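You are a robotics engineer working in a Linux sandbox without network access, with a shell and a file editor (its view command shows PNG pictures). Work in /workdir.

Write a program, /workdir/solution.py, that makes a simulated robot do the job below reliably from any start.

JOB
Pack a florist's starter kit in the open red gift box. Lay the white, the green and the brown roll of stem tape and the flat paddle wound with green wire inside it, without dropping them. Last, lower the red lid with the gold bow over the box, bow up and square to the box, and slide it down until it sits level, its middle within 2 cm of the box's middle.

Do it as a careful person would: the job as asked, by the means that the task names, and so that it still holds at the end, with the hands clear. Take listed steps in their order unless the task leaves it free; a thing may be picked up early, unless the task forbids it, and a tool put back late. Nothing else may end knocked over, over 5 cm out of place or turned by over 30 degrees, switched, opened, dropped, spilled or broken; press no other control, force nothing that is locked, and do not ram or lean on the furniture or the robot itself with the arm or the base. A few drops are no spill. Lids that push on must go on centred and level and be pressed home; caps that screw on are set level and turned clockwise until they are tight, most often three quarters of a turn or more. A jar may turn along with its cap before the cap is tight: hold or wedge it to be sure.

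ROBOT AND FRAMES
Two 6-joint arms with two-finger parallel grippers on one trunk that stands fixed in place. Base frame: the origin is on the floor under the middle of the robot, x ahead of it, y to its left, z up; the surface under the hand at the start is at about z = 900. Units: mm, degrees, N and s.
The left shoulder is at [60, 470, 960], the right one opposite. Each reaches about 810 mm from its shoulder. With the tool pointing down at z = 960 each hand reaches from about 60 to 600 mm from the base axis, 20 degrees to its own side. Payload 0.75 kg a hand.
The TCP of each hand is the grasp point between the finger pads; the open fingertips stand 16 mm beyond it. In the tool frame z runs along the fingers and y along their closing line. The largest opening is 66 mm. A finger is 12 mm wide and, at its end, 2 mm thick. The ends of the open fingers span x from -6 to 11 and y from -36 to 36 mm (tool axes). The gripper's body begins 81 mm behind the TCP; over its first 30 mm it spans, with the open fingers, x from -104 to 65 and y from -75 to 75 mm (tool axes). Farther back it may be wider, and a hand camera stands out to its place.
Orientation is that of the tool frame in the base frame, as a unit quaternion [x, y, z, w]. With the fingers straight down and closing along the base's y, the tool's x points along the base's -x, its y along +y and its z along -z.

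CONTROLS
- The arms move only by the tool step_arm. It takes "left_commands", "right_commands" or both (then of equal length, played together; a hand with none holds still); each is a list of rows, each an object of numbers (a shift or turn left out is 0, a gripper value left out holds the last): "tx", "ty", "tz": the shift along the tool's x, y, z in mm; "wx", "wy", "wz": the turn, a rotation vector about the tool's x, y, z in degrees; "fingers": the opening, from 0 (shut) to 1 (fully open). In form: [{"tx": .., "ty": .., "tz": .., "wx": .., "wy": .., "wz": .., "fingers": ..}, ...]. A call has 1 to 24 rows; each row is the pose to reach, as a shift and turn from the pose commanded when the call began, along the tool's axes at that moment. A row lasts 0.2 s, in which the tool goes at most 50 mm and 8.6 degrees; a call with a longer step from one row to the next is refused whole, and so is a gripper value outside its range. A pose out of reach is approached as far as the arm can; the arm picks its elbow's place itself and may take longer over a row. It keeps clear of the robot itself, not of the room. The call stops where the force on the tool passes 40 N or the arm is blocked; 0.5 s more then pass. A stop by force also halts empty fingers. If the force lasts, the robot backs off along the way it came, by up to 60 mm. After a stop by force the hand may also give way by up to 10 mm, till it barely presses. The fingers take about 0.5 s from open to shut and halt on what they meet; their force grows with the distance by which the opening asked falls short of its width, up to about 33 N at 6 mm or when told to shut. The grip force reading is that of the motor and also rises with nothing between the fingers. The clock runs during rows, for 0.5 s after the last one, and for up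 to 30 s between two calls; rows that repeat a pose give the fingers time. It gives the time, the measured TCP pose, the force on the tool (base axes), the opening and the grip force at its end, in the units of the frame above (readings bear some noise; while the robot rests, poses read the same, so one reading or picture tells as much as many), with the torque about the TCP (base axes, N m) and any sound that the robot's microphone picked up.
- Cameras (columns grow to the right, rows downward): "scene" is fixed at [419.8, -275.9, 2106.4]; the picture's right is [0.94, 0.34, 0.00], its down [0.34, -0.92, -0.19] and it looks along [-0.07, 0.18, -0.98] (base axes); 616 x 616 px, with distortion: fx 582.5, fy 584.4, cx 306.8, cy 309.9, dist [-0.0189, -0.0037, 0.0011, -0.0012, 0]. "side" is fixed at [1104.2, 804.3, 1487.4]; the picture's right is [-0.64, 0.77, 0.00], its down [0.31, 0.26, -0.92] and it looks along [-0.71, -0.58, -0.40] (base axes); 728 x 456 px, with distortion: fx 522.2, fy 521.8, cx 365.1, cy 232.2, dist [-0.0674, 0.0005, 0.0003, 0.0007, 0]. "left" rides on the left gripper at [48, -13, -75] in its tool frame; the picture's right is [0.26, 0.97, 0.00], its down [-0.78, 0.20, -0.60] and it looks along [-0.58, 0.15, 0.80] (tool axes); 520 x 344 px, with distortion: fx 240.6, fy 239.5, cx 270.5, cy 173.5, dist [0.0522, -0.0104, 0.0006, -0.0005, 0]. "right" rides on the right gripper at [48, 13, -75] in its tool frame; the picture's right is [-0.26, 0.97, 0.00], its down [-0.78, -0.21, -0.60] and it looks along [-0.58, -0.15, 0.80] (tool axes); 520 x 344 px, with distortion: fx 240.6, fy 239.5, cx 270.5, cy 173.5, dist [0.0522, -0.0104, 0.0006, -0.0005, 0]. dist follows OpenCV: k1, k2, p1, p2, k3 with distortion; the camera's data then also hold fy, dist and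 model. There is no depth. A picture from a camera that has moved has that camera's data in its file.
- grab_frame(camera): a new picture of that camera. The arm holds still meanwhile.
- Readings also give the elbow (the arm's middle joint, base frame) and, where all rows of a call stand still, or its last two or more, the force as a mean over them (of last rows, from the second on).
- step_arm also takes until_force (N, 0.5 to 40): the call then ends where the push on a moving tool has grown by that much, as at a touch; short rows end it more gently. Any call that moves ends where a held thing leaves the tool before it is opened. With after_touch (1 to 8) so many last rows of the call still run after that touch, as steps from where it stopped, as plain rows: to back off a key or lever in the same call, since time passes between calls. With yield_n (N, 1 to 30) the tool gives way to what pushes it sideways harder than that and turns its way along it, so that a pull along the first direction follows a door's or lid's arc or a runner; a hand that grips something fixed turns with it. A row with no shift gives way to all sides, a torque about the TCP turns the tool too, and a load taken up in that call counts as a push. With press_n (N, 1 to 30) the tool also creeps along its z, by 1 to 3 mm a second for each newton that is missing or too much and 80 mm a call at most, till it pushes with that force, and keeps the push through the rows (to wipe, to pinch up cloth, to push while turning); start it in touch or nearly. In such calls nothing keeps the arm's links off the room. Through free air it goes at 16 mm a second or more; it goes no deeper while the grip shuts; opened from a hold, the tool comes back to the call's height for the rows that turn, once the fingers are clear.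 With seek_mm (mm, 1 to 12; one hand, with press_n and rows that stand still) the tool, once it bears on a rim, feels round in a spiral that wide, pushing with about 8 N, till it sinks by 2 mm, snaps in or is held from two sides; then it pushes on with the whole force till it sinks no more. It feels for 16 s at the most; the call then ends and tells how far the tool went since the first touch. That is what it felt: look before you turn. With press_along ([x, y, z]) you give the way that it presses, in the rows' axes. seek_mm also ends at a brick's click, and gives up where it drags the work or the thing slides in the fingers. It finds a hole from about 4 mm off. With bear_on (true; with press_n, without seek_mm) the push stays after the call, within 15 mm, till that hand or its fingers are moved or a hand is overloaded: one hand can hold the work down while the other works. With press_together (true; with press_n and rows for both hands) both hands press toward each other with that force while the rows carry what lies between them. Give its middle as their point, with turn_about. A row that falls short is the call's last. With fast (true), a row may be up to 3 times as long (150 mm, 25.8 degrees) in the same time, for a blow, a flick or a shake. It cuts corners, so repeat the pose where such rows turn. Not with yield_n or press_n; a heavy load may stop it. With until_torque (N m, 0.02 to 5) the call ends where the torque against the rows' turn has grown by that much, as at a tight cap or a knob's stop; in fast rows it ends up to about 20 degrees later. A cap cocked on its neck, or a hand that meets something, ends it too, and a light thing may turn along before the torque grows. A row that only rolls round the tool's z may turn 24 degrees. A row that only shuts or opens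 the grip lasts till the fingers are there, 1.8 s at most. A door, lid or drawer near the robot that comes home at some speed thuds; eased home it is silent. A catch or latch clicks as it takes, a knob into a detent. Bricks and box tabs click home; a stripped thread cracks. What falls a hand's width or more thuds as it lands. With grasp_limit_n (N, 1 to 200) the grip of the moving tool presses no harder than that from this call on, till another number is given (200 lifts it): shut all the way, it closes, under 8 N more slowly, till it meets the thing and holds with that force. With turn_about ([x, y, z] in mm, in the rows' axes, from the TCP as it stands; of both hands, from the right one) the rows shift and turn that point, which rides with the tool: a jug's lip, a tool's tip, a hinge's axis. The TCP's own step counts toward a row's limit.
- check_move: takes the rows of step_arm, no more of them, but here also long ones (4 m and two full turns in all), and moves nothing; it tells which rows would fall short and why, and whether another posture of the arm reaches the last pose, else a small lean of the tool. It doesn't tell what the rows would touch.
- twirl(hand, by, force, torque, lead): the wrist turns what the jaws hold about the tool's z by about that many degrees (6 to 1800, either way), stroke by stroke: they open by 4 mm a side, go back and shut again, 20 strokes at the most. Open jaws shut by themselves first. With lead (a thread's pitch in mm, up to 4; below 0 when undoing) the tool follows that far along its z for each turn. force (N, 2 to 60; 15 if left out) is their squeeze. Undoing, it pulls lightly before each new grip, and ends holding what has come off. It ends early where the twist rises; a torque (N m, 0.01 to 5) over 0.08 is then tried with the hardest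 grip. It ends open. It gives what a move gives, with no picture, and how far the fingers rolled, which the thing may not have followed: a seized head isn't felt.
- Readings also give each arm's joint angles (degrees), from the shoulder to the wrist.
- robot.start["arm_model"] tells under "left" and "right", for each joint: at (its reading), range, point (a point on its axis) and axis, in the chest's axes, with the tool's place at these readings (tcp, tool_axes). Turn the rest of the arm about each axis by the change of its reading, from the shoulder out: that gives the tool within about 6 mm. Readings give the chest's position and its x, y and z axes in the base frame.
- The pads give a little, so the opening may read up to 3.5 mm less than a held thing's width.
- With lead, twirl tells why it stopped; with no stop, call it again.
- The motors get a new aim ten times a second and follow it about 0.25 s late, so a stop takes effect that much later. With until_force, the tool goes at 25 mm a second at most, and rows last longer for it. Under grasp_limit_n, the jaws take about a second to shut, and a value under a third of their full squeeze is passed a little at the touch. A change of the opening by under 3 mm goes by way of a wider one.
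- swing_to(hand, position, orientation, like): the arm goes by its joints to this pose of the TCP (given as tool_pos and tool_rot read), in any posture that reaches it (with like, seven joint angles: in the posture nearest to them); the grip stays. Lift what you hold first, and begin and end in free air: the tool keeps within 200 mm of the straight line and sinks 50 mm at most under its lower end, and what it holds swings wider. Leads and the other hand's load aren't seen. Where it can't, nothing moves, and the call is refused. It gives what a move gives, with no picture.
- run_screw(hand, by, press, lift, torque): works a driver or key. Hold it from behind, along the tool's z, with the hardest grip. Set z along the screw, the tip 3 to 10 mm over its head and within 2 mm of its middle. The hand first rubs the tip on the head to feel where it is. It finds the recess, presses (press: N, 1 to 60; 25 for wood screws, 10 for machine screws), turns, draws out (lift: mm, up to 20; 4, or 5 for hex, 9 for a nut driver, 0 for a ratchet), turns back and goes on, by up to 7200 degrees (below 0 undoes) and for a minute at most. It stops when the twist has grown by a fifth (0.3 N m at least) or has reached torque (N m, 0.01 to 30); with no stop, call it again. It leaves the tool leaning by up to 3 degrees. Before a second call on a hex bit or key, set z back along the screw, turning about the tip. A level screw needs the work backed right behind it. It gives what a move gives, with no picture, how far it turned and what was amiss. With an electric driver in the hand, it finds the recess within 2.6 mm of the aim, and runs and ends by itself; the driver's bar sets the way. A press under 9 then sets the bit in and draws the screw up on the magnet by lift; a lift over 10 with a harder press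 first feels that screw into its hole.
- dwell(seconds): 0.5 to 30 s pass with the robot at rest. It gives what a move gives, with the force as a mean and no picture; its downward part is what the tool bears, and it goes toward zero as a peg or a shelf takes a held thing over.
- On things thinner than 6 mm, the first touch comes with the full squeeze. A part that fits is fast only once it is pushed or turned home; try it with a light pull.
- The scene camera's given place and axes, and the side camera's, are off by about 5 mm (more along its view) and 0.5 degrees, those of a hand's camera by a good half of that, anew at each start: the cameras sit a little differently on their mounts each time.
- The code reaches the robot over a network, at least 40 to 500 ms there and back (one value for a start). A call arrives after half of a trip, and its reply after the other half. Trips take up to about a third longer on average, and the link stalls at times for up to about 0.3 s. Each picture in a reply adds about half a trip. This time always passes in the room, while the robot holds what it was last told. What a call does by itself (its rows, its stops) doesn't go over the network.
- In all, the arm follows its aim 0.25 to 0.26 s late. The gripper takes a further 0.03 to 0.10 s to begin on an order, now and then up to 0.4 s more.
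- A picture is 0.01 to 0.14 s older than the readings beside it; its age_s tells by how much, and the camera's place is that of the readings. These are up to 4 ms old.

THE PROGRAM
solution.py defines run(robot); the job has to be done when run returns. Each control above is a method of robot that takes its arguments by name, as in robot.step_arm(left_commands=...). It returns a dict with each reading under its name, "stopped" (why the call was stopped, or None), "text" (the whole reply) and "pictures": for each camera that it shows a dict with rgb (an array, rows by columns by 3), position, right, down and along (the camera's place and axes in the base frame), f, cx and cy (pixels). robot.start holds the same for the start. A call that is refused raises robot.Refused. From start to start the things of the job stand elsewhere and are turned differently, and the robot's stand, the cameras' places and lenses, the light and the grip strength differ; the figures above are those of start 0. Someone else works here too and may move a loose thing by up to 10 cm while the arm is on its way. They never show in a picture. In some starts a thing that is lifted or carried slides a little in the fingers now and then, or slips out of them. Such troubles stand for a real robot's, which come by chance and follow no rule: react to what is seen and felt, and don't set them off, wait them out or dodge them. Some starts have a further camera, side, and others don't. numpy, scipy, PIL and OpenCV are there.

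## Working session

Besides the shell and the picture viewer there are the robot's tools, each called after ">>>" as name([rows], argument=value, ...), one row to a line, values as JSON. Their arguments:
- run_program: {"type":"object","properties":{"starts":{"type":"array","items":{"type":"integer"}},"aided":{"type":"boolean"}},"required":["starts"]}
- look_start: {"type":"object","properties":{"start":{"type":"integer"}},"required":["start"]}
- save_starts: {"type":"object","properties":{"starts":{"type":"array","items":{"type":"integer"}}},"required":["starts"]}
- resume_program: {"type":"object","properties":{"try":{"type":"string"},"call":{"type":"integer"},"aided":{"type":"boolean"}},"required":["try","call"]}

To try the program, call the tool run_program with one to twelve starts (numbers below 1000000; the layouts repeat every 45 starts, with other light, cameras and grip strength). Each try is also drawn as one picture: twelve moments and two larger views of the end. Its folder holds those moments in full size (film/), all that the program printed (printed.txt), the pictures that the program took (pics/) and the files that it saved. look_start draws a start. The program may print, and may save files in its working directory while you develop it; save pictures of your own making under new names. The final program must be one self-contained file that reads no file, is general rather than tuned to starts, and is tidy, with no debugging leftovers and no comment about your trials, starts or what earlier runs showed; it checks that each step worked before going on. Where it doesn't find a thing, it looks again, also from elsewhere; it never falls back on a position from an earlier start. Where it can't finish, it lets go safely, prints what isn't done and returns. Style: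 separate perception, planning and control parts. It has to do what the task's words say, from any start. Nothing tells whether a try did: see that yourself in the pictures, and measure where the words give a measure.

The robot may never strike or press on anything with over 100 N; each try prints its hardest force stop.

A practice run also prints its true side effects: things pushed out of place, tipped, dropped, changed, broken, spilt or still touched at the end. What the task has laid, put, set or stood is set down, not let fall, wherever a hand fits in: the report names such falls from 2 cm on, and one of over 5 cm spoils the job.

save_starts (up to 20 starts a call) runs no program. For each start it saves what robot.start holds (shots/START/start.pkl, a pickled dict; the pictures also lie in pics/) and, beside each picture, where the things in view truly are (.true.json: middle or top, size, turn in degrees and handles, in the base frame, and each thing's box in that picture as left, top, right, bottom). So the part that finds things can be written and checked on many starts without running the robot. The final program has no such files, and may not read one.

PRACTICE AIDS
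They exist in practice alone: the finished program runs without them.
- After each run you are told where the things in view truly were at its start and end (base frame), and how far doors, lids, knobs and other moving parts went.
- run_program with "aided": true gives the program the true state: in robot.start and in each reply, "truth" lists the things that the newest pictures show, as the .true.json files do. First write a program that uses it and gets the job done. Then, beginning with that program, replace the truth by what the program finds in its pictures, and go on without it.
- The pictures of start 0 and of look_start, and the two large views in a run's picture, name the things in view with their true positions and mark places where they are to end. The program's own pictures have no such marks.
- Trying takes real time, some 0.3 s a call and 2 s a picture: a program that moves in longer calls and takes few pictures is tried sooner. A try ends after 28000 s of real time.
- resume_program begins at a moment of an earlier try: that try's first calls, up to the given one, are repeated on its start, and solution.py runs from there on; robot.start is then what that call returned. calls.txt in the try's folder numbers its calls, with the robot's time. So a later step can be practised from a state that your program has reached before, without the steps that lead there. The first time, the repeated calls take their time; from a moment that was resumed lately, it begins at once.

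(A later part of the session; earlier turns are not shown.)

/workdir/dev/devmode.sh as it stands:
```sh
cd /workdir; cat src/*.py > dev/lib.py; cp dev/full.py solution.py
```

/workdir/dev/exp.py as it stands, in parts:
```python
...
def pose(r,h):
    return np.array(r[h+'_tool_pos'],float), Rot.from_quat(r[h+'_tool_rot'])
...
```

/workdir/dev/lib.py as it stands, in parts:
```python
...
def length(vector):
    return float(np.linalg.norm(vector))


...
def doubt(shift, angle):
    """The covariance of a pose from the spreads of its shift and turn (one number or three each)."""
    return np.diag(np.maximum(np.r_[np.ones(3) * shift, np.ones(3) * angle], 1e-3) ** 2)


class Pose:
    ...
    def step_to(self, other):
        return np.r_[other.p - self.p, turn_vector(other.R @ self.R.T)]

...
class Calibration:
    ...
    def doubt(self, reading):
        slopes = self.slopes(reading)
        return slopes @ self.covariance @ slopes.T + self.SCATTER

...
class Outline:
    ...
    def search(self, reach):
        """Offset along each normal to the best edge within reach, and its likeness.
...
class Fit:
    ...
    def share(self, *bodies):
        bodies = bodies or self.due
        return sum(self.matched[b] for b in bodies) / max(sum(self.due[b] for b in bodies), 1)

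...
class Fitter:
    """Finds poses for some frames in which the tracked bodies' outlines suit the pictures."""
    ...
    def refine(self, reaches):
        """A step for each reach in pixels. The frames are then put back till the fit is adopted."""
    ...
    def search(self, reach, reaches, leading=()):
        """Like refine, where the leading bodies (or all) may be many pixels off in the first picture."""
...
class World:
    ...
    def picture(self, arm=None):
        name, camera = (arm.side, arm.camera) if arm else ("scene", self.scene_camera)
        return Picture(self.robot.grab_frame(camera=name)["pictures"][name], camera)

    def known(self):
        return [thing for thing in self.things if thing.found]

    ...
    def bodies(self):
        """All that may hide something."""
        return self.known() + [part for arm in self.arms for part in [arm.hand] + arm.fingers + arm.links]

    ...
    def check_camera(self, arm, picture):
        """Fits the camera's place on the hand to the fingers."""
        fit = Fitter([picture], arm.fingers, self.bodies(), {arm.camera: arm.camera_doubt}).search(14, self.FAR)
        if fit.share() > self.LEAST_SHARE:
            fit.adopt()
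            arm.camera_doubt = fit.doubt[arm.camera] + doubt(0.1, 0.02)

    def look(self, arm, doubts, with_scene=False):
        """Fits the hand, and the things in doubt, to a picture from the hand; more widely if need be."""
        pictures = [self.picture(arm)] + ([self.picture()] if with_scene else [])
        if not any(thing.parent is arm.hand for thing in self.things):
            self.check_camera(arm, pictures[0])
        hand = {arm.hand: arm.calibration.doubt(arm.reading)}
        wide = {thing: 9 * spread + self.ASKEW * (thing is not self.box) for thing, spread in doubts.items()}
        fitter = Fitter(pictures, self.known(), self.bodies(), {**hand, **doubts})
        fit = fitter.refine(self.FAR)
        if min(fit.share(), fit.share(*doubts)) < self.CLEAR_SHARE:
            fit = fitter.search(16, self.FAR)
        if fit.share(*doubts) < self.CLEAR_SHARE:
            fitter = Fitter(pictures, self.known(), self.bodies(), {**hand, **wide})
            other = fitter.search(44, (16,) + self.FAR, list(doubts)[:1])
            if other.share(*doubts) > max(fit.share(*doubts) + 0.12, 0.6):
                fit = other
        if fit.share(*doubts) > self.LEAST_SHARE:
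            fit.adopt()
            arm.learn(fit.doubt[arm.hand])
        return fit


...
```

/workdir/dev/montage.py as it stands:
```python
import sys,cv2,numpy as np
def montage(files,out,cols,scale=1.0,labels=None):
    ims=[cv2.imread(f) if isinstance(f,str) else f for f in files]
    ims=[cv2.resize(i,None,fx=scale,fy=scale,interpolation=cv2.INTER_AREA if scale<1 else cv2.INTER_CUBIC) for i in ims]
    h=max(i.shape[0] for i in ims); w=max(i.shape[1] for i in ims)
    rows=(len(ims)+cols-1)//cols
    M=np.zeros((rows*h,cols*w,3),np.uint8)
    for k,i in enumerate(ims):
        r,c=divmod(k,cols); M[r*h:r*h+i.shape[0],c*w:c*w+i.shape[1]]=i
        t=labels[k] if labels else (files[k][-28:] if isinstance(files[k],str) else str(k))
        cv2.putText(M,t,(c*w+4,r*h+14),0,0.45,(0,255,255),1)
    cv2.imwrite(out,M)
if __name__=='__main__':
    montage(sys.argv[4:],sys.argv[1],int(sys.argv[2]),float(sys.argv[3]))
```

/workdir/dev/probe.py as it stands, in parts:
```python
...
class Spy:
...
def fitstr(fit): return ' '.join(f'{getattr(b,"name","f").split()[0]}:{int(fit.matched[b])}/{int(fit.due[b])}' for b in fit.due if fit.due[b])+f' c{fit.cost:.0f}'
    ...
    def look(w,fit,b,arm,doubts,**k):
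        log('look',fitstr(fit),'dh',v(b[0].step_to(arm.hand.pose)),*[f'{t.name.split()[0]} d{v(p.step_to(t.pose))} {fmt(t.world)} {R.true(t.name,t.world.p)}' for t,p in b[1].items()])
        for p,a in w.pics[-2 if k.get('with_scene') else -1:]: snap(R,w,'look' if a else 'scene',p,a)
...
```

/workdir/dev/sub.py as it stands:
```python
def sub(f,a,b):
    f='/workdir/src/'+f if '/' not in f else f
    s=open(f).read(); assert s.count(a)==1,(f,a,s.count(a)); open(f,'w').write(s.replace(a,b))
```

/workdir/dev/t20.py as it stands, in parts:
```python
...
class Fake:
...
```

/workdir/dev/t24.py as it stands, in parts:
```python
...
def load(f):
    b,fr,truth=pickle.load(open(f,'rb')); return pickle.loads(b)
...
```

```bash
cd /workdir/runs/021_start139; ls an | sed -n '/^15[0-9]/p;/^19/p;/^22/p;/^23/p' | tr '\n' ' '; python /workdir/dev/montage.py /tmp/m.png 2 1.0 an/191_look.jpg an/229_look.jpg an/156_look.jpg an/232_look.jpg
```

```text
150_look.jpg 153_look.jpg 153_scene.jpg 156_look.jpg 156_scene.jpg 191_look.jpg 191_scene.jpg 194_look.jpg 194_scene.jpg 220_look.jpg 222_look.jpg 226_look.jpg 229_look.jpg 229_scene.jpg 232_look.jpg 232_scene.jpg 239_look.jpg 239_scene.jpg 
```

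View /tmp/m.png

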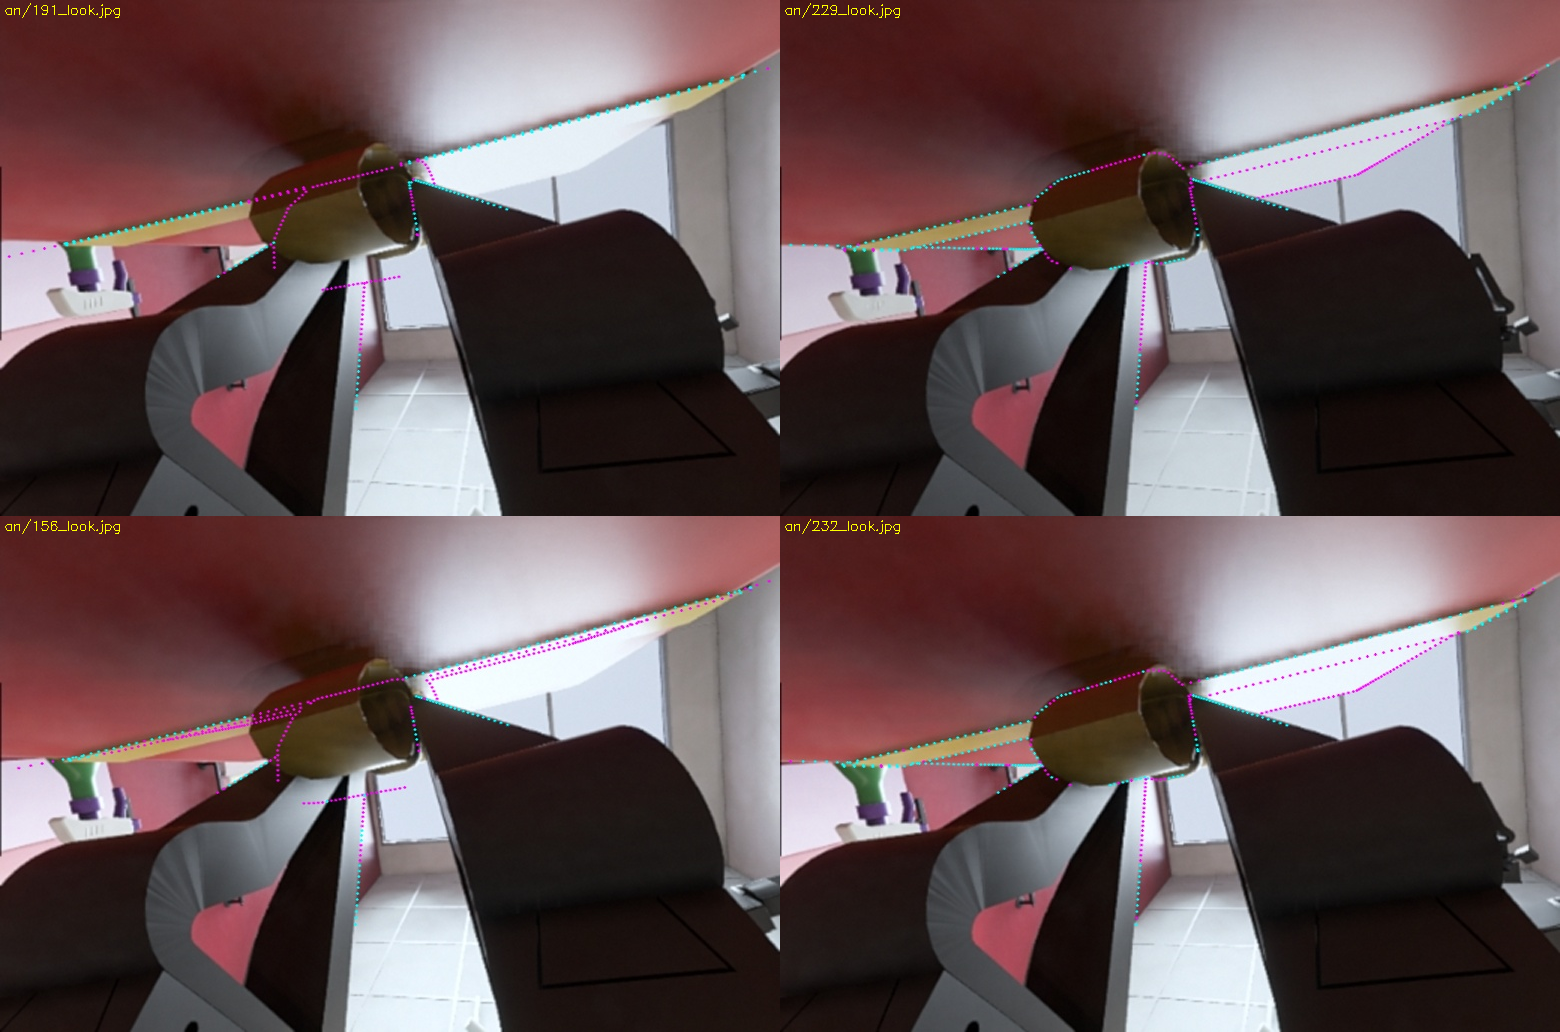

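```bash
cd /workdir/dev; cat > t26.py <<'E'
"""replay looks: narrow and wide fits where the narrow one is unclear"""
from t20 import *
import glob,multiprocessing as mp
def one(f):
    b,fr,truth=pickle.load(open(f,'rb'))
    try: w,arm,doubts,k=pickle.loads(b)
    except Exception as e: return None
    if not doubts: return None
    th=list(doubts)[0]; held=th.parent is arm.hand
    w.robot=Fake(fr)
    pictures=[w.picture(arm)]+([w.picture()] if k.get('with_scene') else [])
    if not any(t.parent is arm.hand for t in w.things): w.check_camera(arm,pictures[0])
    hand={arm.hand:arm.calibration.doubt(arm.reading)}
    wide={t:9*s+w.ASKEW*(t is not w.box) for t,s in doubts.items()}
    F=Fitter(pictures,w.known(),w.bodies(),{**hand,**doubts}); fit=F.refine(w.FAR)
    if min(fit.share(),fit.share(*doubts))<0.7: fit=F.search(16,w.FAR)
    d=th.pose.step_to(fit.poses[th])
    out=f'{f[14:-9]} {th.name} held {int(held)} sc {len(pictures)-1} lean {180-arm.hand.pose.tilt:.0f} narrow {fit.share(*doubts):.2f} {fitstr(fit)} d {length(d[:3]):.0f}/{length(d[3:]):.0f}'
    if fit.share(*doubts)<0.7:
        o=Fitter(pictures,w.known(),w.bodies(),{**hand,**wide}).search(44,(16,)+w.FAR,[th]); d=th.pose.step_to(o.poses[th])
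        return out+f' || wide {o.share(*doubts):.2f} {fitstr(o)} d {length(d[:3]):.0f}/{length(d[3:]):.0f}'+(' TAKEN' if o.share(*doubts)>max(fit.share(*doubts)+.12,.6) else '')
    if held and (length(d[:3])>4 or length(d[3:])>4): return out
from probe import fitstr
if __name__=='__main__':
    F=sorted(f for d in sys.argv[1:] for f in glob.glob(d+'/st/*look.pkl'))
    with mp.Pool(int(os.environ.get('N',4))) as p:
        for r in p.imap(one,F,8):
            if r: print(r,flush=True)
E
nproc; sed -n 1,14p t20.py; (time OMP_NUM_THREADS=1 OPENBLAS_NUM_THREADS=1 N=$(nproc) python t26.py /workdir/runs/016_* /workdir/runs/019_* /workdir/runs/020_* /workdir/runs/021_* > /tmp/t26.txt) 2>&1 | tail -5; cut -c1-230 /tmp/t26.txt
```

```text
2
"""replay surveys of given runs with the current code"""
from probe import *
import glob
class Fake:
    def __init__(s,fr): s.fr=list(fr)
    def grab_frame(s,camera): return s.fr.pop(0)
def tr(truth,name,near):
    R=Spy.__new__(Spy); R.truth=truth; return R.true(name,near)
def replay(f):
    b,fr,truth=pickle.load(open(f,'rb')); w=pickle.loads(b)[0]; w.robot=Fake(fr); w.table=None if not w.known() else 1
    before={t:(t.world,t.found) for t in w.things}; t0=time.time(); w.survey()
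    print(f.split('runs/')[1],'%.0fs'%(time.time()-t0),*[f"{t.name.split()[0]}{'*' if t.parent else ''}{fmt(t.world) if t.found else ' LOST'}{tr(truth,t.name,t.world.p)}" for t in w.things if not t.found or not before[t][1] or length(before[t][0].p-t.world.p)>2.5])
    return w,Picture(fr[0]['pictures']['scene'],w.scene_camera)
if __name__=='__main__':
Still running in the background as job /tmp/bash_jobs.1000/060ad1dcef43 (pid 4787).
```

```bash
cat /tmp/bash_jobs.1000/060ad1dcef43/stderr | tail -5; wc -l /tmp/t26.txt; cut -c1-250 /tmp/t26.txt | sed 's/_start/_/; s/\/st\//:/'
```

```text
42 /tmp/t26.txt
016_66:038 green roll held 0 sc 0 lean 22 narrow 0.00 box:105/109 green:0/176 c4 d 5/0 || wide 0.01 box:103/108 green:1/113 c9 d 27/4
016_68:038 white roll held 0 sc 0 lean 17 narrow 0.02 box:35/36 white:3/183 c0 d 2/0 || wide 0.11 box:34/36 white:16/143 c9 d 26/4
016_69:060 brown roll held 0 sc 0 lean 27 narrow 0.00 box:278/280 brown:0/194 paddle:26/29 c1 d 2/0 || wide 0.08 box:278/280 brown:12/151 paddle:26/29 c8 d 22/8
016_69:091 paddle held 0 sc 0 lean 25 narrow 0.57 box:353/396 lid:44/46 paddle:78/136 c2 d 1/1 || wide 0.94 box:353/387 lid:43/46 paddle:131/139 c4 d 4/3 TAKEN
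016_71:017 white roll held 0 sc 0 lean 22 narrow 0.02 box:373/373 white:5/215 c0 d 1/0 || wide 0.08 box:373/373 white:13/169 c5 d 17/7
016_71:095 paddle held 1 sc 0 lean 32 narrow 0.66 box:61/101 lid:31/35 paddle:132/193 c1 d 1/1 || wide 0.65 box:62/101 lid:34/35 paddle:130/193 c2 d 1/1
019_91:155 paddle held 0 sc 0 lean 39 narrow 0.00 lid:60/61 paddle:0/118 c1 d 1/0 || wide 0.10 lid:60/61 paddle:11/105 c5 d 20/4
019_91:198 paddle held 0 sc 0 lean 27 narrow 0.46 box:270/274 lid:4/4 green:13/24 paddle:51/112 c6 d 7/2 || wide 0.97 box:271/274 lid:4/4 green:8/18 paddle:102/105 c7 d 7/14 TAKEN
019_97:095 brown roll held 0 sc 0 lean 22 narrow 0.00 box:242/246 brown:1/219 c1 d 1/0 || wide 0.01 box:242/244 brown:2/155 c8 d 20/7
019_98:027 white roll held 1 sc 0 lean 32 narrow 0.92 white:153/166 c7 d 1/6
019_98:117 brown roll held 1 sc 0 lean 1 narrow 0.88 box:98/107 brown:145/170 c22 d 2/11
019_98:162 paddle held 1 sc 0 lean 10 narrow 0.57 box:48/70 lid:39/39 paddle:94/180 c28 d 4/11 || wide 0.91 box:62/73 lid:36/39 paddle:208/223 c9 d 14/12 TAKEN
019_98:205 lid held 1 sc 0 lean 25 narrow 0.89 lid:237/266 c6 d 3/5
019_99:047 green roll held 1 sc 0 lean 23 narrow 0.95 box:184/190 green:132/142 brown:5/8 c7 d 3/5
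019_99:094 paddle held 1 sc 0 lean 32 narrow 0.75 lid:31/31 paddle:136/181 c7 d 2/6
019_99:119 lid held 1 sc 0 lean 10 narrow 0.98 box:107/109 lid:279/283 c47 d 11/10
020_102:017 white roll held 0 sc 0 lean 12 narrow 0.02 box:179/179 white:3/188 green:25/34 brown:17/17 c2 d 1/0 || wide 0.06 box:179/179 white:7/121 green:28/35 brown:16/16 c11 d 26/9
020_102:139 lid held 1 sc 0 lean 54 narrow 0.62 box:43/52 lid:139/242 c1 d 1/1 || wide 0.63 box:61/86 lid:150/248 c0 d 1/3
020_102:177 lid held 1 sc 0 lean 54 narrow 0.61 box:54/65 lid:145/260 c2 d 2/1 || wide 0.64 box:55/65 lid:153/259 c1 d 2/2
020_104:067 brown roll held 1 sc 0 lean 27 narrow 0.70 brown:111/159 paddle:39/41 c3 d 2/2 || wide 0.71 brown:76/107 paddle:34/35 c3 d 4/11
020_104:105 paddle held 0 sc 0 lean 39 narrow 0.66 box:62/62 paddle:94/142 c3 d 2/1 || wide 0.82 box:62/62 paddle:115/141 c1 d 4/3 TAKEN
020_107:089 paddle held 1 sc 0 lean 32 narrow 0.61 box:85/187 paddle:144/188 c1 d 1/1 || wide 0.63 box:84/187 paddle:150/187 c0 d 1/1
020_107:127 lid held 0 sc 0 lean 55 narrow 0.69 box:78/80 lid:226/328 c1 d 0/0 || wide 0.73 box:80/82 lid:240/330 c0 d 1/0
020_107:131 lid held 1 sc 0 lean 55 narrow 0.61 box:15/36 lid:175/278 c1 d 1/0 || wide 0.61 box:19/37 lid:176/284 c18 d 1/0
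020_108:061 green roll held 0 sc 0 lean 27 narrow 0.04 green:8/180 c2 d 4/0 || wide 0.19 green:15/78 c24 d 42/7
020_108:175 lid held 1 sc 0 lean 55 narrow 0.67 lid:189/283 c0 d 0/1 || wide 0.68 lid:195/285 c0 d 1/1
020_108:180 lid held 0 sc 0 lean 55 narrow 0.69 box:149/197 lid:170/245 c5 d 3/1 || wide 0.66 box:148/197 lid:159/241 c1 d 3/2
021_102:152 lid held 1 sc 0 lean 55 narrow 0.66 box:68/87 lid:157/253 c1 d 1/1 || wide 0.63 box:69/87 lid:147/254 c0 d 1/1
021_135:039 green roll held 0 sc 0 lean 27 narrow 0.03 box:40/40 green:5/181 c0 d 1/0 || wide 0.09 box:40/40 green:12/136 c8 d 25/5
021_137:105 paddle held 0 sc 0 lean 39 narrow 0.70 box:179/181 paddle:132/189 c2 d 1/0 || wide 0.70 box:177/180 paddle:132/189 c0 d 1/1
021_137:109 paddle held 1 sc 0 lean 39 narrow 0.69 box:63/67 paddle:130/212 c1 d 1/0 || wide 0.70 box:62/67 paddle:132/212 c0 d 1/1
021_139:018 white roll held 0 sc 0 lean 27 narrow 0.00 box:31/31 white:0/191 c0 d 2/0 || wide 0.07 box:30/30 white:13/181 c13 d 23/12
021_139:103 paddle held 0 sc 0 lean 32 narrow 0.58 box:338/409 lid:24/24 paddle:75/130 c1 d 1/2 || wide 0.93 box:342/411 lid:24/24 paddle:122/131 c1 d 5/2 TAKEN
021_139:109 paddle held 1 sc 0 lean 34 narrow 0.81 box:223/284 lid:24/24 paddle:166/194 c8 d 4/3
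021_139:144 lid held 0 sc 0 lean 55 narrow 0.70 box:160/183 lid:179/257 c2 d 1/1 || wide 0.70 box:158/183 lid:179/257 c2 d 1/1
021_139:150 lid held 1 sc 0 lean 55 narrow 0.65 box:10/13 lid:179/277 c0 d 1/0 || wide 0.60 box:0/12 lid:178/283 c12 d 1/0
021_139:153 lid held 1 sc 1 lean 59 narrow 0.69 box:46/47 lid:321/483 c10 d 1/1 || wide 0.81 box:73/73 lid:305/394 c4 d 5/11
021_139:156 lid held 1 sc 1 lean 60 narrow 0.62 box:28/65 lid:311/480 c1 d 0/0 || wide 0.81 box:71/71 lid:301/391 c10 d 7/12 TAKEN
021_139:188 lid held 1 sc 0 lean 55 narrow 0.64 box:13/18 lid:177/279 c0 d 1/1 || wide 0.59 box:0/16 lid:174/281 c0 d 1/1
021_139:191 lid held 1 sc 1 lean 59 narrow 0.65 box:0/6 lid:317/481 c2 d 2/1 || wide 0.79 box:63/63 lid:345/455 c5 d 6/15 TAKEN
021_139:226 lid held 1 sc 0 lean 55 narrow 0.65 box:10/10 lid:175/275 c0 d 1/1 || wide 0.61 box:0/10 lid:176/278 c7 d 1/1
021_139:229 lid held 1 sc 1 lean 59 narrow 0.66 lid:313/476 c1 d 2/1 || wide 0.66 lid:313/476 c0 d 2/1
```

```bash
cd /workdir/dev; python - <<'E'
from sub import sub
sub('6_world.py','''        if not any(thing.parent is arm.hand for thing in self.things):
            self.check_camera(arm, pictures[0])
''','''        holding = any(thing.parent is arm.hand for thing in self.things)
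        if not holding:
            self.check_camera(arm, pictures[0])
''')
sub('6_world.py','''            if other.share(*doubts) > max(fit.share(*doubts) + 0.12, 0.6):
''','''            if other.share(*doubts) > max(fit.share(*doubts) + (0.25 if holding else 0.12), 0.6):
''')
E
cd ..; sh dev/devmode.sh; grep -n "holding" dev/lib.py; python -c "import sys; sys.path.insert(0,'dev'); import lib"
```

```text
961:        holding = any(thing.parent is arm.hand for thing in self.things)
962:        if not holding:
973:            if other.share(*doubts) > max(fit.share(*doubts) + (0.25 if holding else 0.12), 0.6):
```

>>> run_program(starts=[139,184,138,142,144,145,154,156,157,159,160,161], aided=true)

```text
start 139: the program ran to its end; ended at 408 s after 159 calls; force stops 0; side effects: none; picture: runs/022_start139/film.png
truly, at the start (base frame, mm): stem tape middle [577.0, 186.0, 906.0], turned 143.0 degrees; gift box top [525.0, -15.0, 904.0], turned -100.0 degrees; stem tape middle [431.0, 239.0, 906.0], turned -140.0 degrees; stem tape middle [310.0, 32.0, 906.0], turned 73.0 degrees; paddle of florist wire middle [315.0, -186.0, 909.0], turned 48.0 degrees; box lid middle [489.0, -298.0, 926.0], turned -82.0 degrees; gift box middle [525.0, -15.0, 936.0], turned -100.0 degrees
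truly, at the end (base frame, mm): stem tape middle [507.0, -17.0, 910.0], turned 140.0 degrees; gift box top [528.0, -14.0, 904.0], turned -100.0 degrees; stem tape middle [513.0, -13.0, 923.0], turned -120.0 degrees; stem tape middle [506.0, -13.0, 936.0], turned 50.0 degrees; paddle of florist wire middle [515.0, -19.0, 952.0], turned 35.0 degrees; box lid middle [529.0, -14.0, 972.0], turned -100.0 degrees; gift box middle [528.0, -14.0, 936.0], turned -100.0 degrees
truly, parts that move: leaf shine spray trigger turns from 0 (shut) to 20 (open) degrees: -0 at the start, -0 to -0 on the way, -0 at the end
Setback: the white roll isn't where it was expected.
The kit is in the box and the lid is on.

start 184: the program ran to its end; ended at 347 s after 151 calls; force stops 0; side effects: none; picture: runs/022_start184/film.png
truly, at the start (base frame, mm): stem tape middle [577.0, 186.0, 906.0], turned 143.0 degrees; gift box top [525.0, -15.0, 904.0], turned -100.0 degrees; stem tape middle [431.0, 239.0, 906.0], turned -140.0 degrees; stem tape middle [310.0, 32.0, 906.0], turned 73.0 degrees; paddle of florist wire middle [315.0, -186.0, 909.0], turned 48.0 degrees; box lid middle [489.0, -298.0, 926.0], turned -82.0 degrees; gift box middle [525.0, -15.0, 936.0], turned -100.0 degrees
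truly, at the end (base frame, mm): stem tape middle [508.0, -13.0, 910.0], turned 162.0 degrees; gift box top [530.0, -13.0, 904.0], turned -101.0 degrees; stem tape middle [515.0, -12.0, 923.0], turned -119.0 degrees; stem tape middle [509.0, -12.0, 936.0], turned 53.0 degrees; paddle of florist wire middle [513.0, -19.0, 952.0], turned 34.0 degrees; box lid middle [531.0, -13.0, 972.0], turned -101.0 degrees; gift box middle [530.0, -13.0, 936.0], turned -101.0 degrees
The kit is in the box and the lid is on.

start 138: the program ran to its end; ended at 302 s after 131 calls; force stops 0; side effects: none; picture: runs/022_start138/film.png
truly, at the start (base frame, mm): stem tape middle [457.0, 183.0, 906.0], turned -70.0 degrees; gift box top [481.0, -58.0, 904.0], turned 4.0 degrees; stem tape middle [323.0, 75.0, 906.0], turned -18.0 degrees; stem tape middle [325.0, -41.0, 906.0], turned -38.0 degrees; paddle of florist wire middle [312.0, -192.0, 909.0], turned 104.0 degrees; box lid middle [502.0, -361.0, 926.0], turned -87.0 degrees; gift box middle [481.0, -58.0, 936.0], turned 4.0 degrees
truly, at the end (base frame, mm): stem tape middle [480.0, -37.0, 910.0], turned -112.0 degrees; gift box top [481.0, -59.0, 904.0], turned 4.0 degrees; stem tape middle [481.0, -43.0, 923.0], turned -18.0 degrees; stem tape middle [483.0, -43.0, 936.0], turned -51.0 degrees; paddle of florist wire middle [484.0, -43.0, 952.0], turned 34.0 degrees; box lid middle [481.0, -60.0, 972.0], turned -176.0 degrees; gift box middle [481.0, -59.0, 936.0], turned 4.0 degrees
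The kit is in the box and the lid is on.

start 142: the program ran to its end; ended at 378 s after 180 calls; force stops 0; side effects: none; picture: runs/022_start142/film.png
truly, at the start (base frame, mm): stem tape middle [636.0, 297.0, 906.0], turned 17.0 degrees; gift box top [553.0, 120.0, 904.0], turned -90.0 degrees; stem tape middle [499.0, 384.0, 906.0], turned -72.0 degrees; stem tape middle [401.0, 237.0, 906.0], turned -173.0 degrees; paddle of florist wire middle [344.0, -22.0, 909.0], turned -32.0 degrees; box lid middle [568.0, -110.0, 926.0], turned -173.0 degrees; gift box middle [553.0, 120.0, 936.0], turned -90.0 degrees
truly, at the end (base frame, mm): stem tape middle [534.0, 118.0, 910.0], turned 35.0 degrees; stem tape middle [539.0, 115.0, 923.0], turned -62.0 degrees; stem tape middle [540.0, 116.0, 936.0], turned -175.0 degrees; paddle of florist wire middle [542.0, 116.0, 952.0], turned -44.0 degrees; box lid middle [554.0, 120.0, 972.0], turned 0.0 degrees; gift box middle [554.0, 119.0, 936.0], turned -90.0 degrees
truly, parts that move: leaf shine spray trigger turns from 0 (shut) to 20 (open) degrees: -0 at the start, -0 to -0 on the way, -0 at the end
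Setback: the white roll isn't where it was expected.
The kit is in the box and the lid is on.

start 144: the program ran to its end; ended at 359 s after 160 calls; force stops 0; side effects: none; picture: runs/022_start144/film.png
truly, at the start (base frame, mm): stem tape middle [529.0, 304.0, 906.0], turned 120.0 degrees; gift box top [547.0, 83.0, 904.0], turned -79.0 degrees; stem tape middle [393.0, 255.0, 906.0], turned 8.0 degrees; stem tape middle [307.0, 120.0, 906.0], turned 6.0 degrees; paddle of florist wire middle [313.0, -69.0, 909.0], turned 71.0 degrees; box lid middle [506.0, -159.0, 926.0], turned 68.0 degrees; gift box middle [547.0, 83.0, 936.0], turned -79.0 degrees
truly, at the end (base frame, mm): stem tape middle [548.0, 102.0, 910.0], turned 58.0 degrees; stem tape middle [553.0, 104.0, 923.0], turned -44.0 degrees; stem tape middle [547.0, 99.0, 936.0], turned 59.0 degrees; paddle of florist wire middle [548.0, 99.0, 952.0], turned 145.0 degrees; box lid middle [549.0, 84.0, 972.0], turned 101.0 degrees; gift box middle [548.0, 84.0, 936.0], turned -79.0 degrees
Setback: the paddle isn't where it was expected.
The kit is in the box and the lid is on.

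start 145: the program ran to its end; ended at 281 s after 127 calls; force stops 0; side effects: none; picture: runs/022_start145/film.png
truly, at the start (base frame, mm): stem tape middle [567.0, 257.0, 906.0], turned -41.0 degrees; gift box top [590.0, 75.0, 904.0], turned -80.0 degrees; stem tape middle [453.0, 265.0, 906.0], turned -99.0 degrees; stem tape middle [358.0, 73.0, 906.0], turned 141.0 degrees; paddle of florist wire middle [365.0, -68.0, 909.0], turned 103.0 degrees; box lid middle [490.0, -260.0, 926.0], turned -67.0 degrees; gift box middle [590.0, 75.0, 936.0], turned -80.0 degrees
truly, at the end (base frame, mm): stem tape middle [562.0, 116.0, 910.0], turned -89.0 degrees; gift box top [563.0, 97.0, 904.0], turned -79.0 degrees; stem tape middle [564.0, 115.0, 923.0], turned -146.0 degrees; stem tape middle [560.0, 117.0, 936.0], turned -117.0 degrees; paddle of florist wire middle [356.0, -123.0, 909.0], turned 103.0 degrees; box lid middle [490.0, -260.0, 926.0], turned -67.0 degrees; gift box middle [563.0, 97.0, 936.0], turned -79.0 degrees
Setback: the paddle is out of reach.
Setback: the paddle is out of reach.
Setback: the paddle is out of reach.
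Setback: the paddle is out of reach.
Setback: the paddle is out of reach.
Setback: the paddle is out of reach.
Setback: the paddle is out of reach.
Setback: the paddle is out of reach.
Setback: the paddle is out of reach.
Setback: the paddle is out of reach.
Setback: the paddle is out of reach.
Setback: the paddle is out of reach.
Not done. Not in place: paddle, lid.

start 154: the program ran to its end; ended at 349 s after 175 calls; force stops 0; side effects: none; picture: runs/022_start154/film.png
truly, at the start (base frame, mm): stem tape middle [580.0, 280.0, 906.0], turned -4.0 degrees; gift box top [568.0, 116.0, 904.0], turned 175.0 degrees; stem tape middle [442.0, 391.0, 906.0], turned -16.0 degrees; stem tape middle [320.0, 117.0, 906.0], turned -38.0 degrees; paddle of florist wire middle [308.0, -27.0, 909.0], turned 154.0 degrees; box lid middle [532.0, -187.0, 926.0], turned 44.0 degrees; gift box middle [568.0, 116.0, 936.0], turned 175.0 degrees
truly, at the end (base frame, mm): stem tape middle [547.0, 116.0, 910.0], turned 5.0 degrees; stem tape middle [552.0, 114.0, 923.0], turned -5.0 degrees; stem tape middle [553.0, 113.0, 936.0], turned 62.0 degrees; paddle of florist wire middle [560.0, 115.0, 952.0], turned 145.0 degrees; box lid middle [564.0, 117.0, 972.0], turned 175.0 degrees; gift box middle [564.0, 116.0, 936.0], turned 175.0 degrees
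The kit is in the box and the lid is on.

start 156: the program ran to its end; ended at 358 s after 178 calls; force stops 0; side effects: none; picture: runs/022_start156/film.png
truly, at the start (base frame, mm): stem tape middle [469.0, 257.0, 906.0], turned -106.0 degrees; gift box top [504.0, 62.0, 904.0], turned 176.0 degrees; stem tape middle [307.0, 305.0, 906.0], turned -149.0 degrees; stem tape middle [357.0, 86.0, 906.0], turned -55.0 degrees; paddle of florist wire middle [359.0, -87.0, 909.0], turned -178.0 degrees; box lid middle [413.0, -265.0, 926.0], turned 33.0 degrees; gift box middle [504.0, 62.0, 936.0], turned 176.0 degrees
truly, at the end (base frame, mm): stem tape middle [488.0, 61.0, 910.0], turned -81.0 degrees; gift box top [505.0, 62.0, 904.0], turned 176.0 degrees; stem tape middle [493.0, 61.0, 923.0], turned -122.0 degrees; stem tape middle [490.0, 61.0, 936.0], turned -58.0 degrees; paddle of florist wire middle [495.0, 61.0, 952.0], turned -49.0 degrees; box lid middle [505.0, 61.0, 972.0], turned 175.0 degrees; gift box middle [505.0, 62.0, 936.0], turned 176.0 degrees
Setback: the green roll isn't where it was expected.
The kit is in the box and the lid is on.

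start 157: the program ran to its end; ended at 338 s after 154 calls; force stops 0; side effects: none; picture: runs/022_start157/film.png
truly, at the start (base frame, mm): stem tape middle [603.0, 306.0, 906.0], turned 118.0 degrees; gift box top [599.0, 163.0, 904.0], turned 4.0 degrees; stem tape middle [478.0, 319.0, 906.0], turned 31.0 degrees; stem tape middle [335.0, 227.0, 906.0], turned 60.0 degrees; paddle of florist wire middle [305.0, 36.0, 909.0], turned 166.0 degrees; box lid middle [460.0, -153.0, 926.0], turned 163.0 degrees; gift box middle [599.0, 163.0, 936.0], turned 4.0 degrees
truly, at the end (base frame, mm): stem tape middle [580.0, 159.0, 910.0], turned 135.0 degrees; gift box top [599.0, 161.0, 904.0], turned 5.0 degrees; stem tape middle [585.0, 157.0, 923.0], turned 48.0 degrees; stem tape middle [586.0, 157.0, 936.0], turned 151.0 degrees; paddle of florist wire middle [587.0, 157.0, 952.0], turned 140.0 degrees; box lid middle [599.0, 162.0, 972.0], turned 5.0 degrees; gift box middle [599.0, 161.0, 936.0], turned 5.0 degrees
truly, parts that move: leaf shine spray trigger turns from 0 (shut) to 20 (open) degrees: -0 at the start, -0 to -0 on the way, -0 at the end
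The kit is in the box and the lid is on.

start 159: the program ran to its end; ended at 309 s after 152 calls; force stops 0; side effects: none; picture: runs/022_start159/film.png
truly, at the start (base frame, mm): stem tape middle [655.0, 306.0, 906.0], turned -134.0 degrees; gift box top [572.0, 107.0, 904.0], turned -85.0 degrees; stem tape middle [538.0, 264.0, 906.0], turned 28.0 degrees; stem tape middle [327.0, 182.0, 906.0], turned 135.0 degrees; paddle of florist wire middle [406.0, 25.0, 909.0], turned -151.0 degrees; box lid middle [424.0, -147.0, 926.0], turned -102.0 degrees; gift box middle [572.0, 107.0, 936.0], turned -85.0 degrees
truly, at the end (base frame, mm): stem tape middle [552.0, 100.0, 910.0], turned -129.0 degrees; stem tape middle [552.0, 99.0, 923.0], turned 48.0 degrees; stem tape middle [553.0, 93.0, 936.0], turned 157.0 degrees; paddle of florist wire middle [561.0, 103.0, 952.0], turned 141.0 degrees; box lid middle [573.0, 104.0, 972.0], turned 6.0 degrees; gift box middle [573.0, 103.0, 936.0], turned -84.0 degrees
truly, parts that move: leaf shine spray trigger turns from 0 (shut) to 20 (open) degrees: -0 at the start, -0 to -0 on the way, -0 at the end
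The kit is in the box and the lid is on.

start 160: the program ran to its end; ended at 327 s after 158 calls; force stops 0; side effects: none; picture: runs/022_start160/film.png
truly, at the start (base frame, mm): stem tape middle [454.0, 277.0, 906.0], turned -98.0 degrees; gift box top [554.0, 96.0, 904.0], turned 37.0 degrees; stem tape middle [303.0, 342.0, 906.0], turned 170.0 degrees; stem tape middle [302.0, 225.0, 906.0], turned 36.0 degrees; paddle of florist wire middle [303.0, 7.0, 909.0], turned 57.0 degrees; box lid middle [484.0, -201.0, 926.0], turned -163.0 degrees; gift box middle [554.0, 96.0, 936.0], turned 37.0 degrees
truly, at the end (base frame, mm): stem tape middle [546.0, 111.0, 910.0], turned -121.0 degrees; stem tape middle [546.0, 110.0, 923.0], turned -160.0 degrees; stem tape middle [545.0, 110.0, 936.0], turned 29.0 degrees; paddle of florist wire middle [548.0, 104.0, 952.0], turned 172.0 degrees; box lid middle [556.0, 95.0, 972.0], turned -53.0 degrees; gift box middle [556.0, 95.0, 936.0], turned 38.0 degrees
Setback: the green roll isn't where it was expected.
The kit is in the box and the lid is on.

start 161: the program ran to its end; ended at 321 s after 130 calls; force stops 0; side effects: none; picture: runs/022_start161/film.png
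truly, at the start (base frame, mm): stem tape middle [466.0, 165.0, 906.0], turned 7.0 degrees; gift box top [488.0, 2.0, 904.0], turned -80.0 degrees; stem tape middle [325.0, 215.0, 906.0], turned -165.0 degrees; stem tape middle [311.0, -9.0, 906.0], turned 95.0 degrees; paddle of florist wire middle [309.0, -198.0, 909.0], turned 100.0 degrees; box lid middle [510.0, -227.0, 926.0], turned 169.0 degrees; gift box middle [488.0, 2.0, 936.0], turned -80.0 degrees
truly, at the end (base frame, mm): stem tape middle [489.0, 23.0, 910.0], turned -25.0 degrees; gift box top [490.0, 3.0, 904.0], turned -80.0 degrees; stem tape middle [492.0, 23.0, 923.0], turned 165.0 degrees; stem tape middle [494.0, 24.0, 936.0], turned 73.0 degrees; paddle of florist wire middle [494.0, 23.0, 952.0], turned 40.0 degrees; box lid middle [490.0, 2.0, 972.0], turned -170.0 degrees; gift box middle [490.0, 3.0, 936.0], turned -80.0 degrees
The kit is in the box and the lid is on.
```

```bash
cd /workdir/runs/022_start145; grep -n "PLAN\|PULL\|TROUBLE\|survey" log.txt | cut -c1-330 | head -30; ls an | grep survey | tr '\n' ' '; f=$(ls an/*survey.jpg); python /workdir/dev/montage.py /tmp/m.png 2 0.9 $(echo $f | cut -d' ' -f1) $(ls an/*survey.jpg | tail -1)
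```

```text
1:[5] survey box(590.2 76.2 900.0 y9.8 t0.0)T(590 75 z900-972 y-80 t0) lid(488.1 -257.3 900.0 y113.0 t0.0)T(490 -260 z900-952 y-67 t0) white(567.7 256.4 900.0 y0.0 t0.0)T(567 257 z900-913 y-41 t0) green(454.6 263.8 900.0 y0.0 t0.0)T(453 265 z900-913 y-99 t0) brown(358.6 74.4 900.0 y0.0 t0.0)T(358 73 z900-913 y141 t0) paddle(364.
4:[13] === PLAN white roll None 0s
5:[13] === PULL box left lean 20 final False merit -30.0 end (559.7 98.9 900.0 y9.8 t0.0) stretch 546 511 1s
14:[25] survey box(563.3 98.3 900.0 y11.0 t0.0)T(563 97 z900-972 y-79 t0)
15:[25] === PLAN white roll left lean 22 final True merit 3.8 end (559.3 118.9 903.5 y-79.0 t0.0) stretch 496 565 0s
31:[46] survey
32:[46] === PLAN green roll left lean 27 final True merit 4.3 end (561.5 117.7 916.6 y-78.8 t0.0) stretch 380 557 4s
48:[67] survey
49:[67] === PLAN brown roll left lean 22 final True merit 3.4 end (559.5 118.3 929.7 y-48.9 t0.0) stretch 515 562 2s
65:[89] survey
66:[89] === PLAN paddle None 0s
67:[89] === PULL paddle right lean 0 final False merit -17.9 end (356.1 -136.1 900.0 y102.2 t0.0) stretch 538 482 1s
76:[102] survey paddle(358.3 -105.6 900.0 y102.0 t0.0)T(359 -107 z900-918 y102 t0)
77:[102] === PLAN paddle None 0s
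78:[102] === PULL paddle right lean 0 final False merit -20.7 end (351.9 -145.0 900.0 y102.0 t0.0) stretch 505 473 0s
87:[115] survey paddle(355.4 -121.4 900.0 y102.7 t0.0)T(356 -123 z900-918 y103 t0)
88:[115] === PLAN paddle None 0s
89:[115] === PULL paddle None 1s
90:[115] TROUBLE the paddle is out of reach
92:[116] survey
93:[116] === PLAN paddle None 0s
94:[116] === PULL paddle None 1s
95:[116] TROUBLE the paddle is out of reach
97:[117] survey
98:[117] === PLAN paddle None 0s
99:[117] === PULL paddle None 0s
100:[117] TROUBLE the paddle is out of reach
102:[118] survey
103:[118] === PLAN paddle None 0s
104:[118] === PULL paddle None 1s
005_survey.jpg 025_survey.jpg 046_survey.jpg 067_survey.jpg 089_survey.jpg 102_survey.jpg 115_survey.jpg 116_survey.jpg 117_survey.jpg 118_survey.jpg 119_survey.jpg 120_survey.jpg 121_survey.jpg 122_survey.jpg 123_survey.jpg 124_survey.jpg 125_survey.jpg 126_survey.jpg 127_survey.jpg 
```

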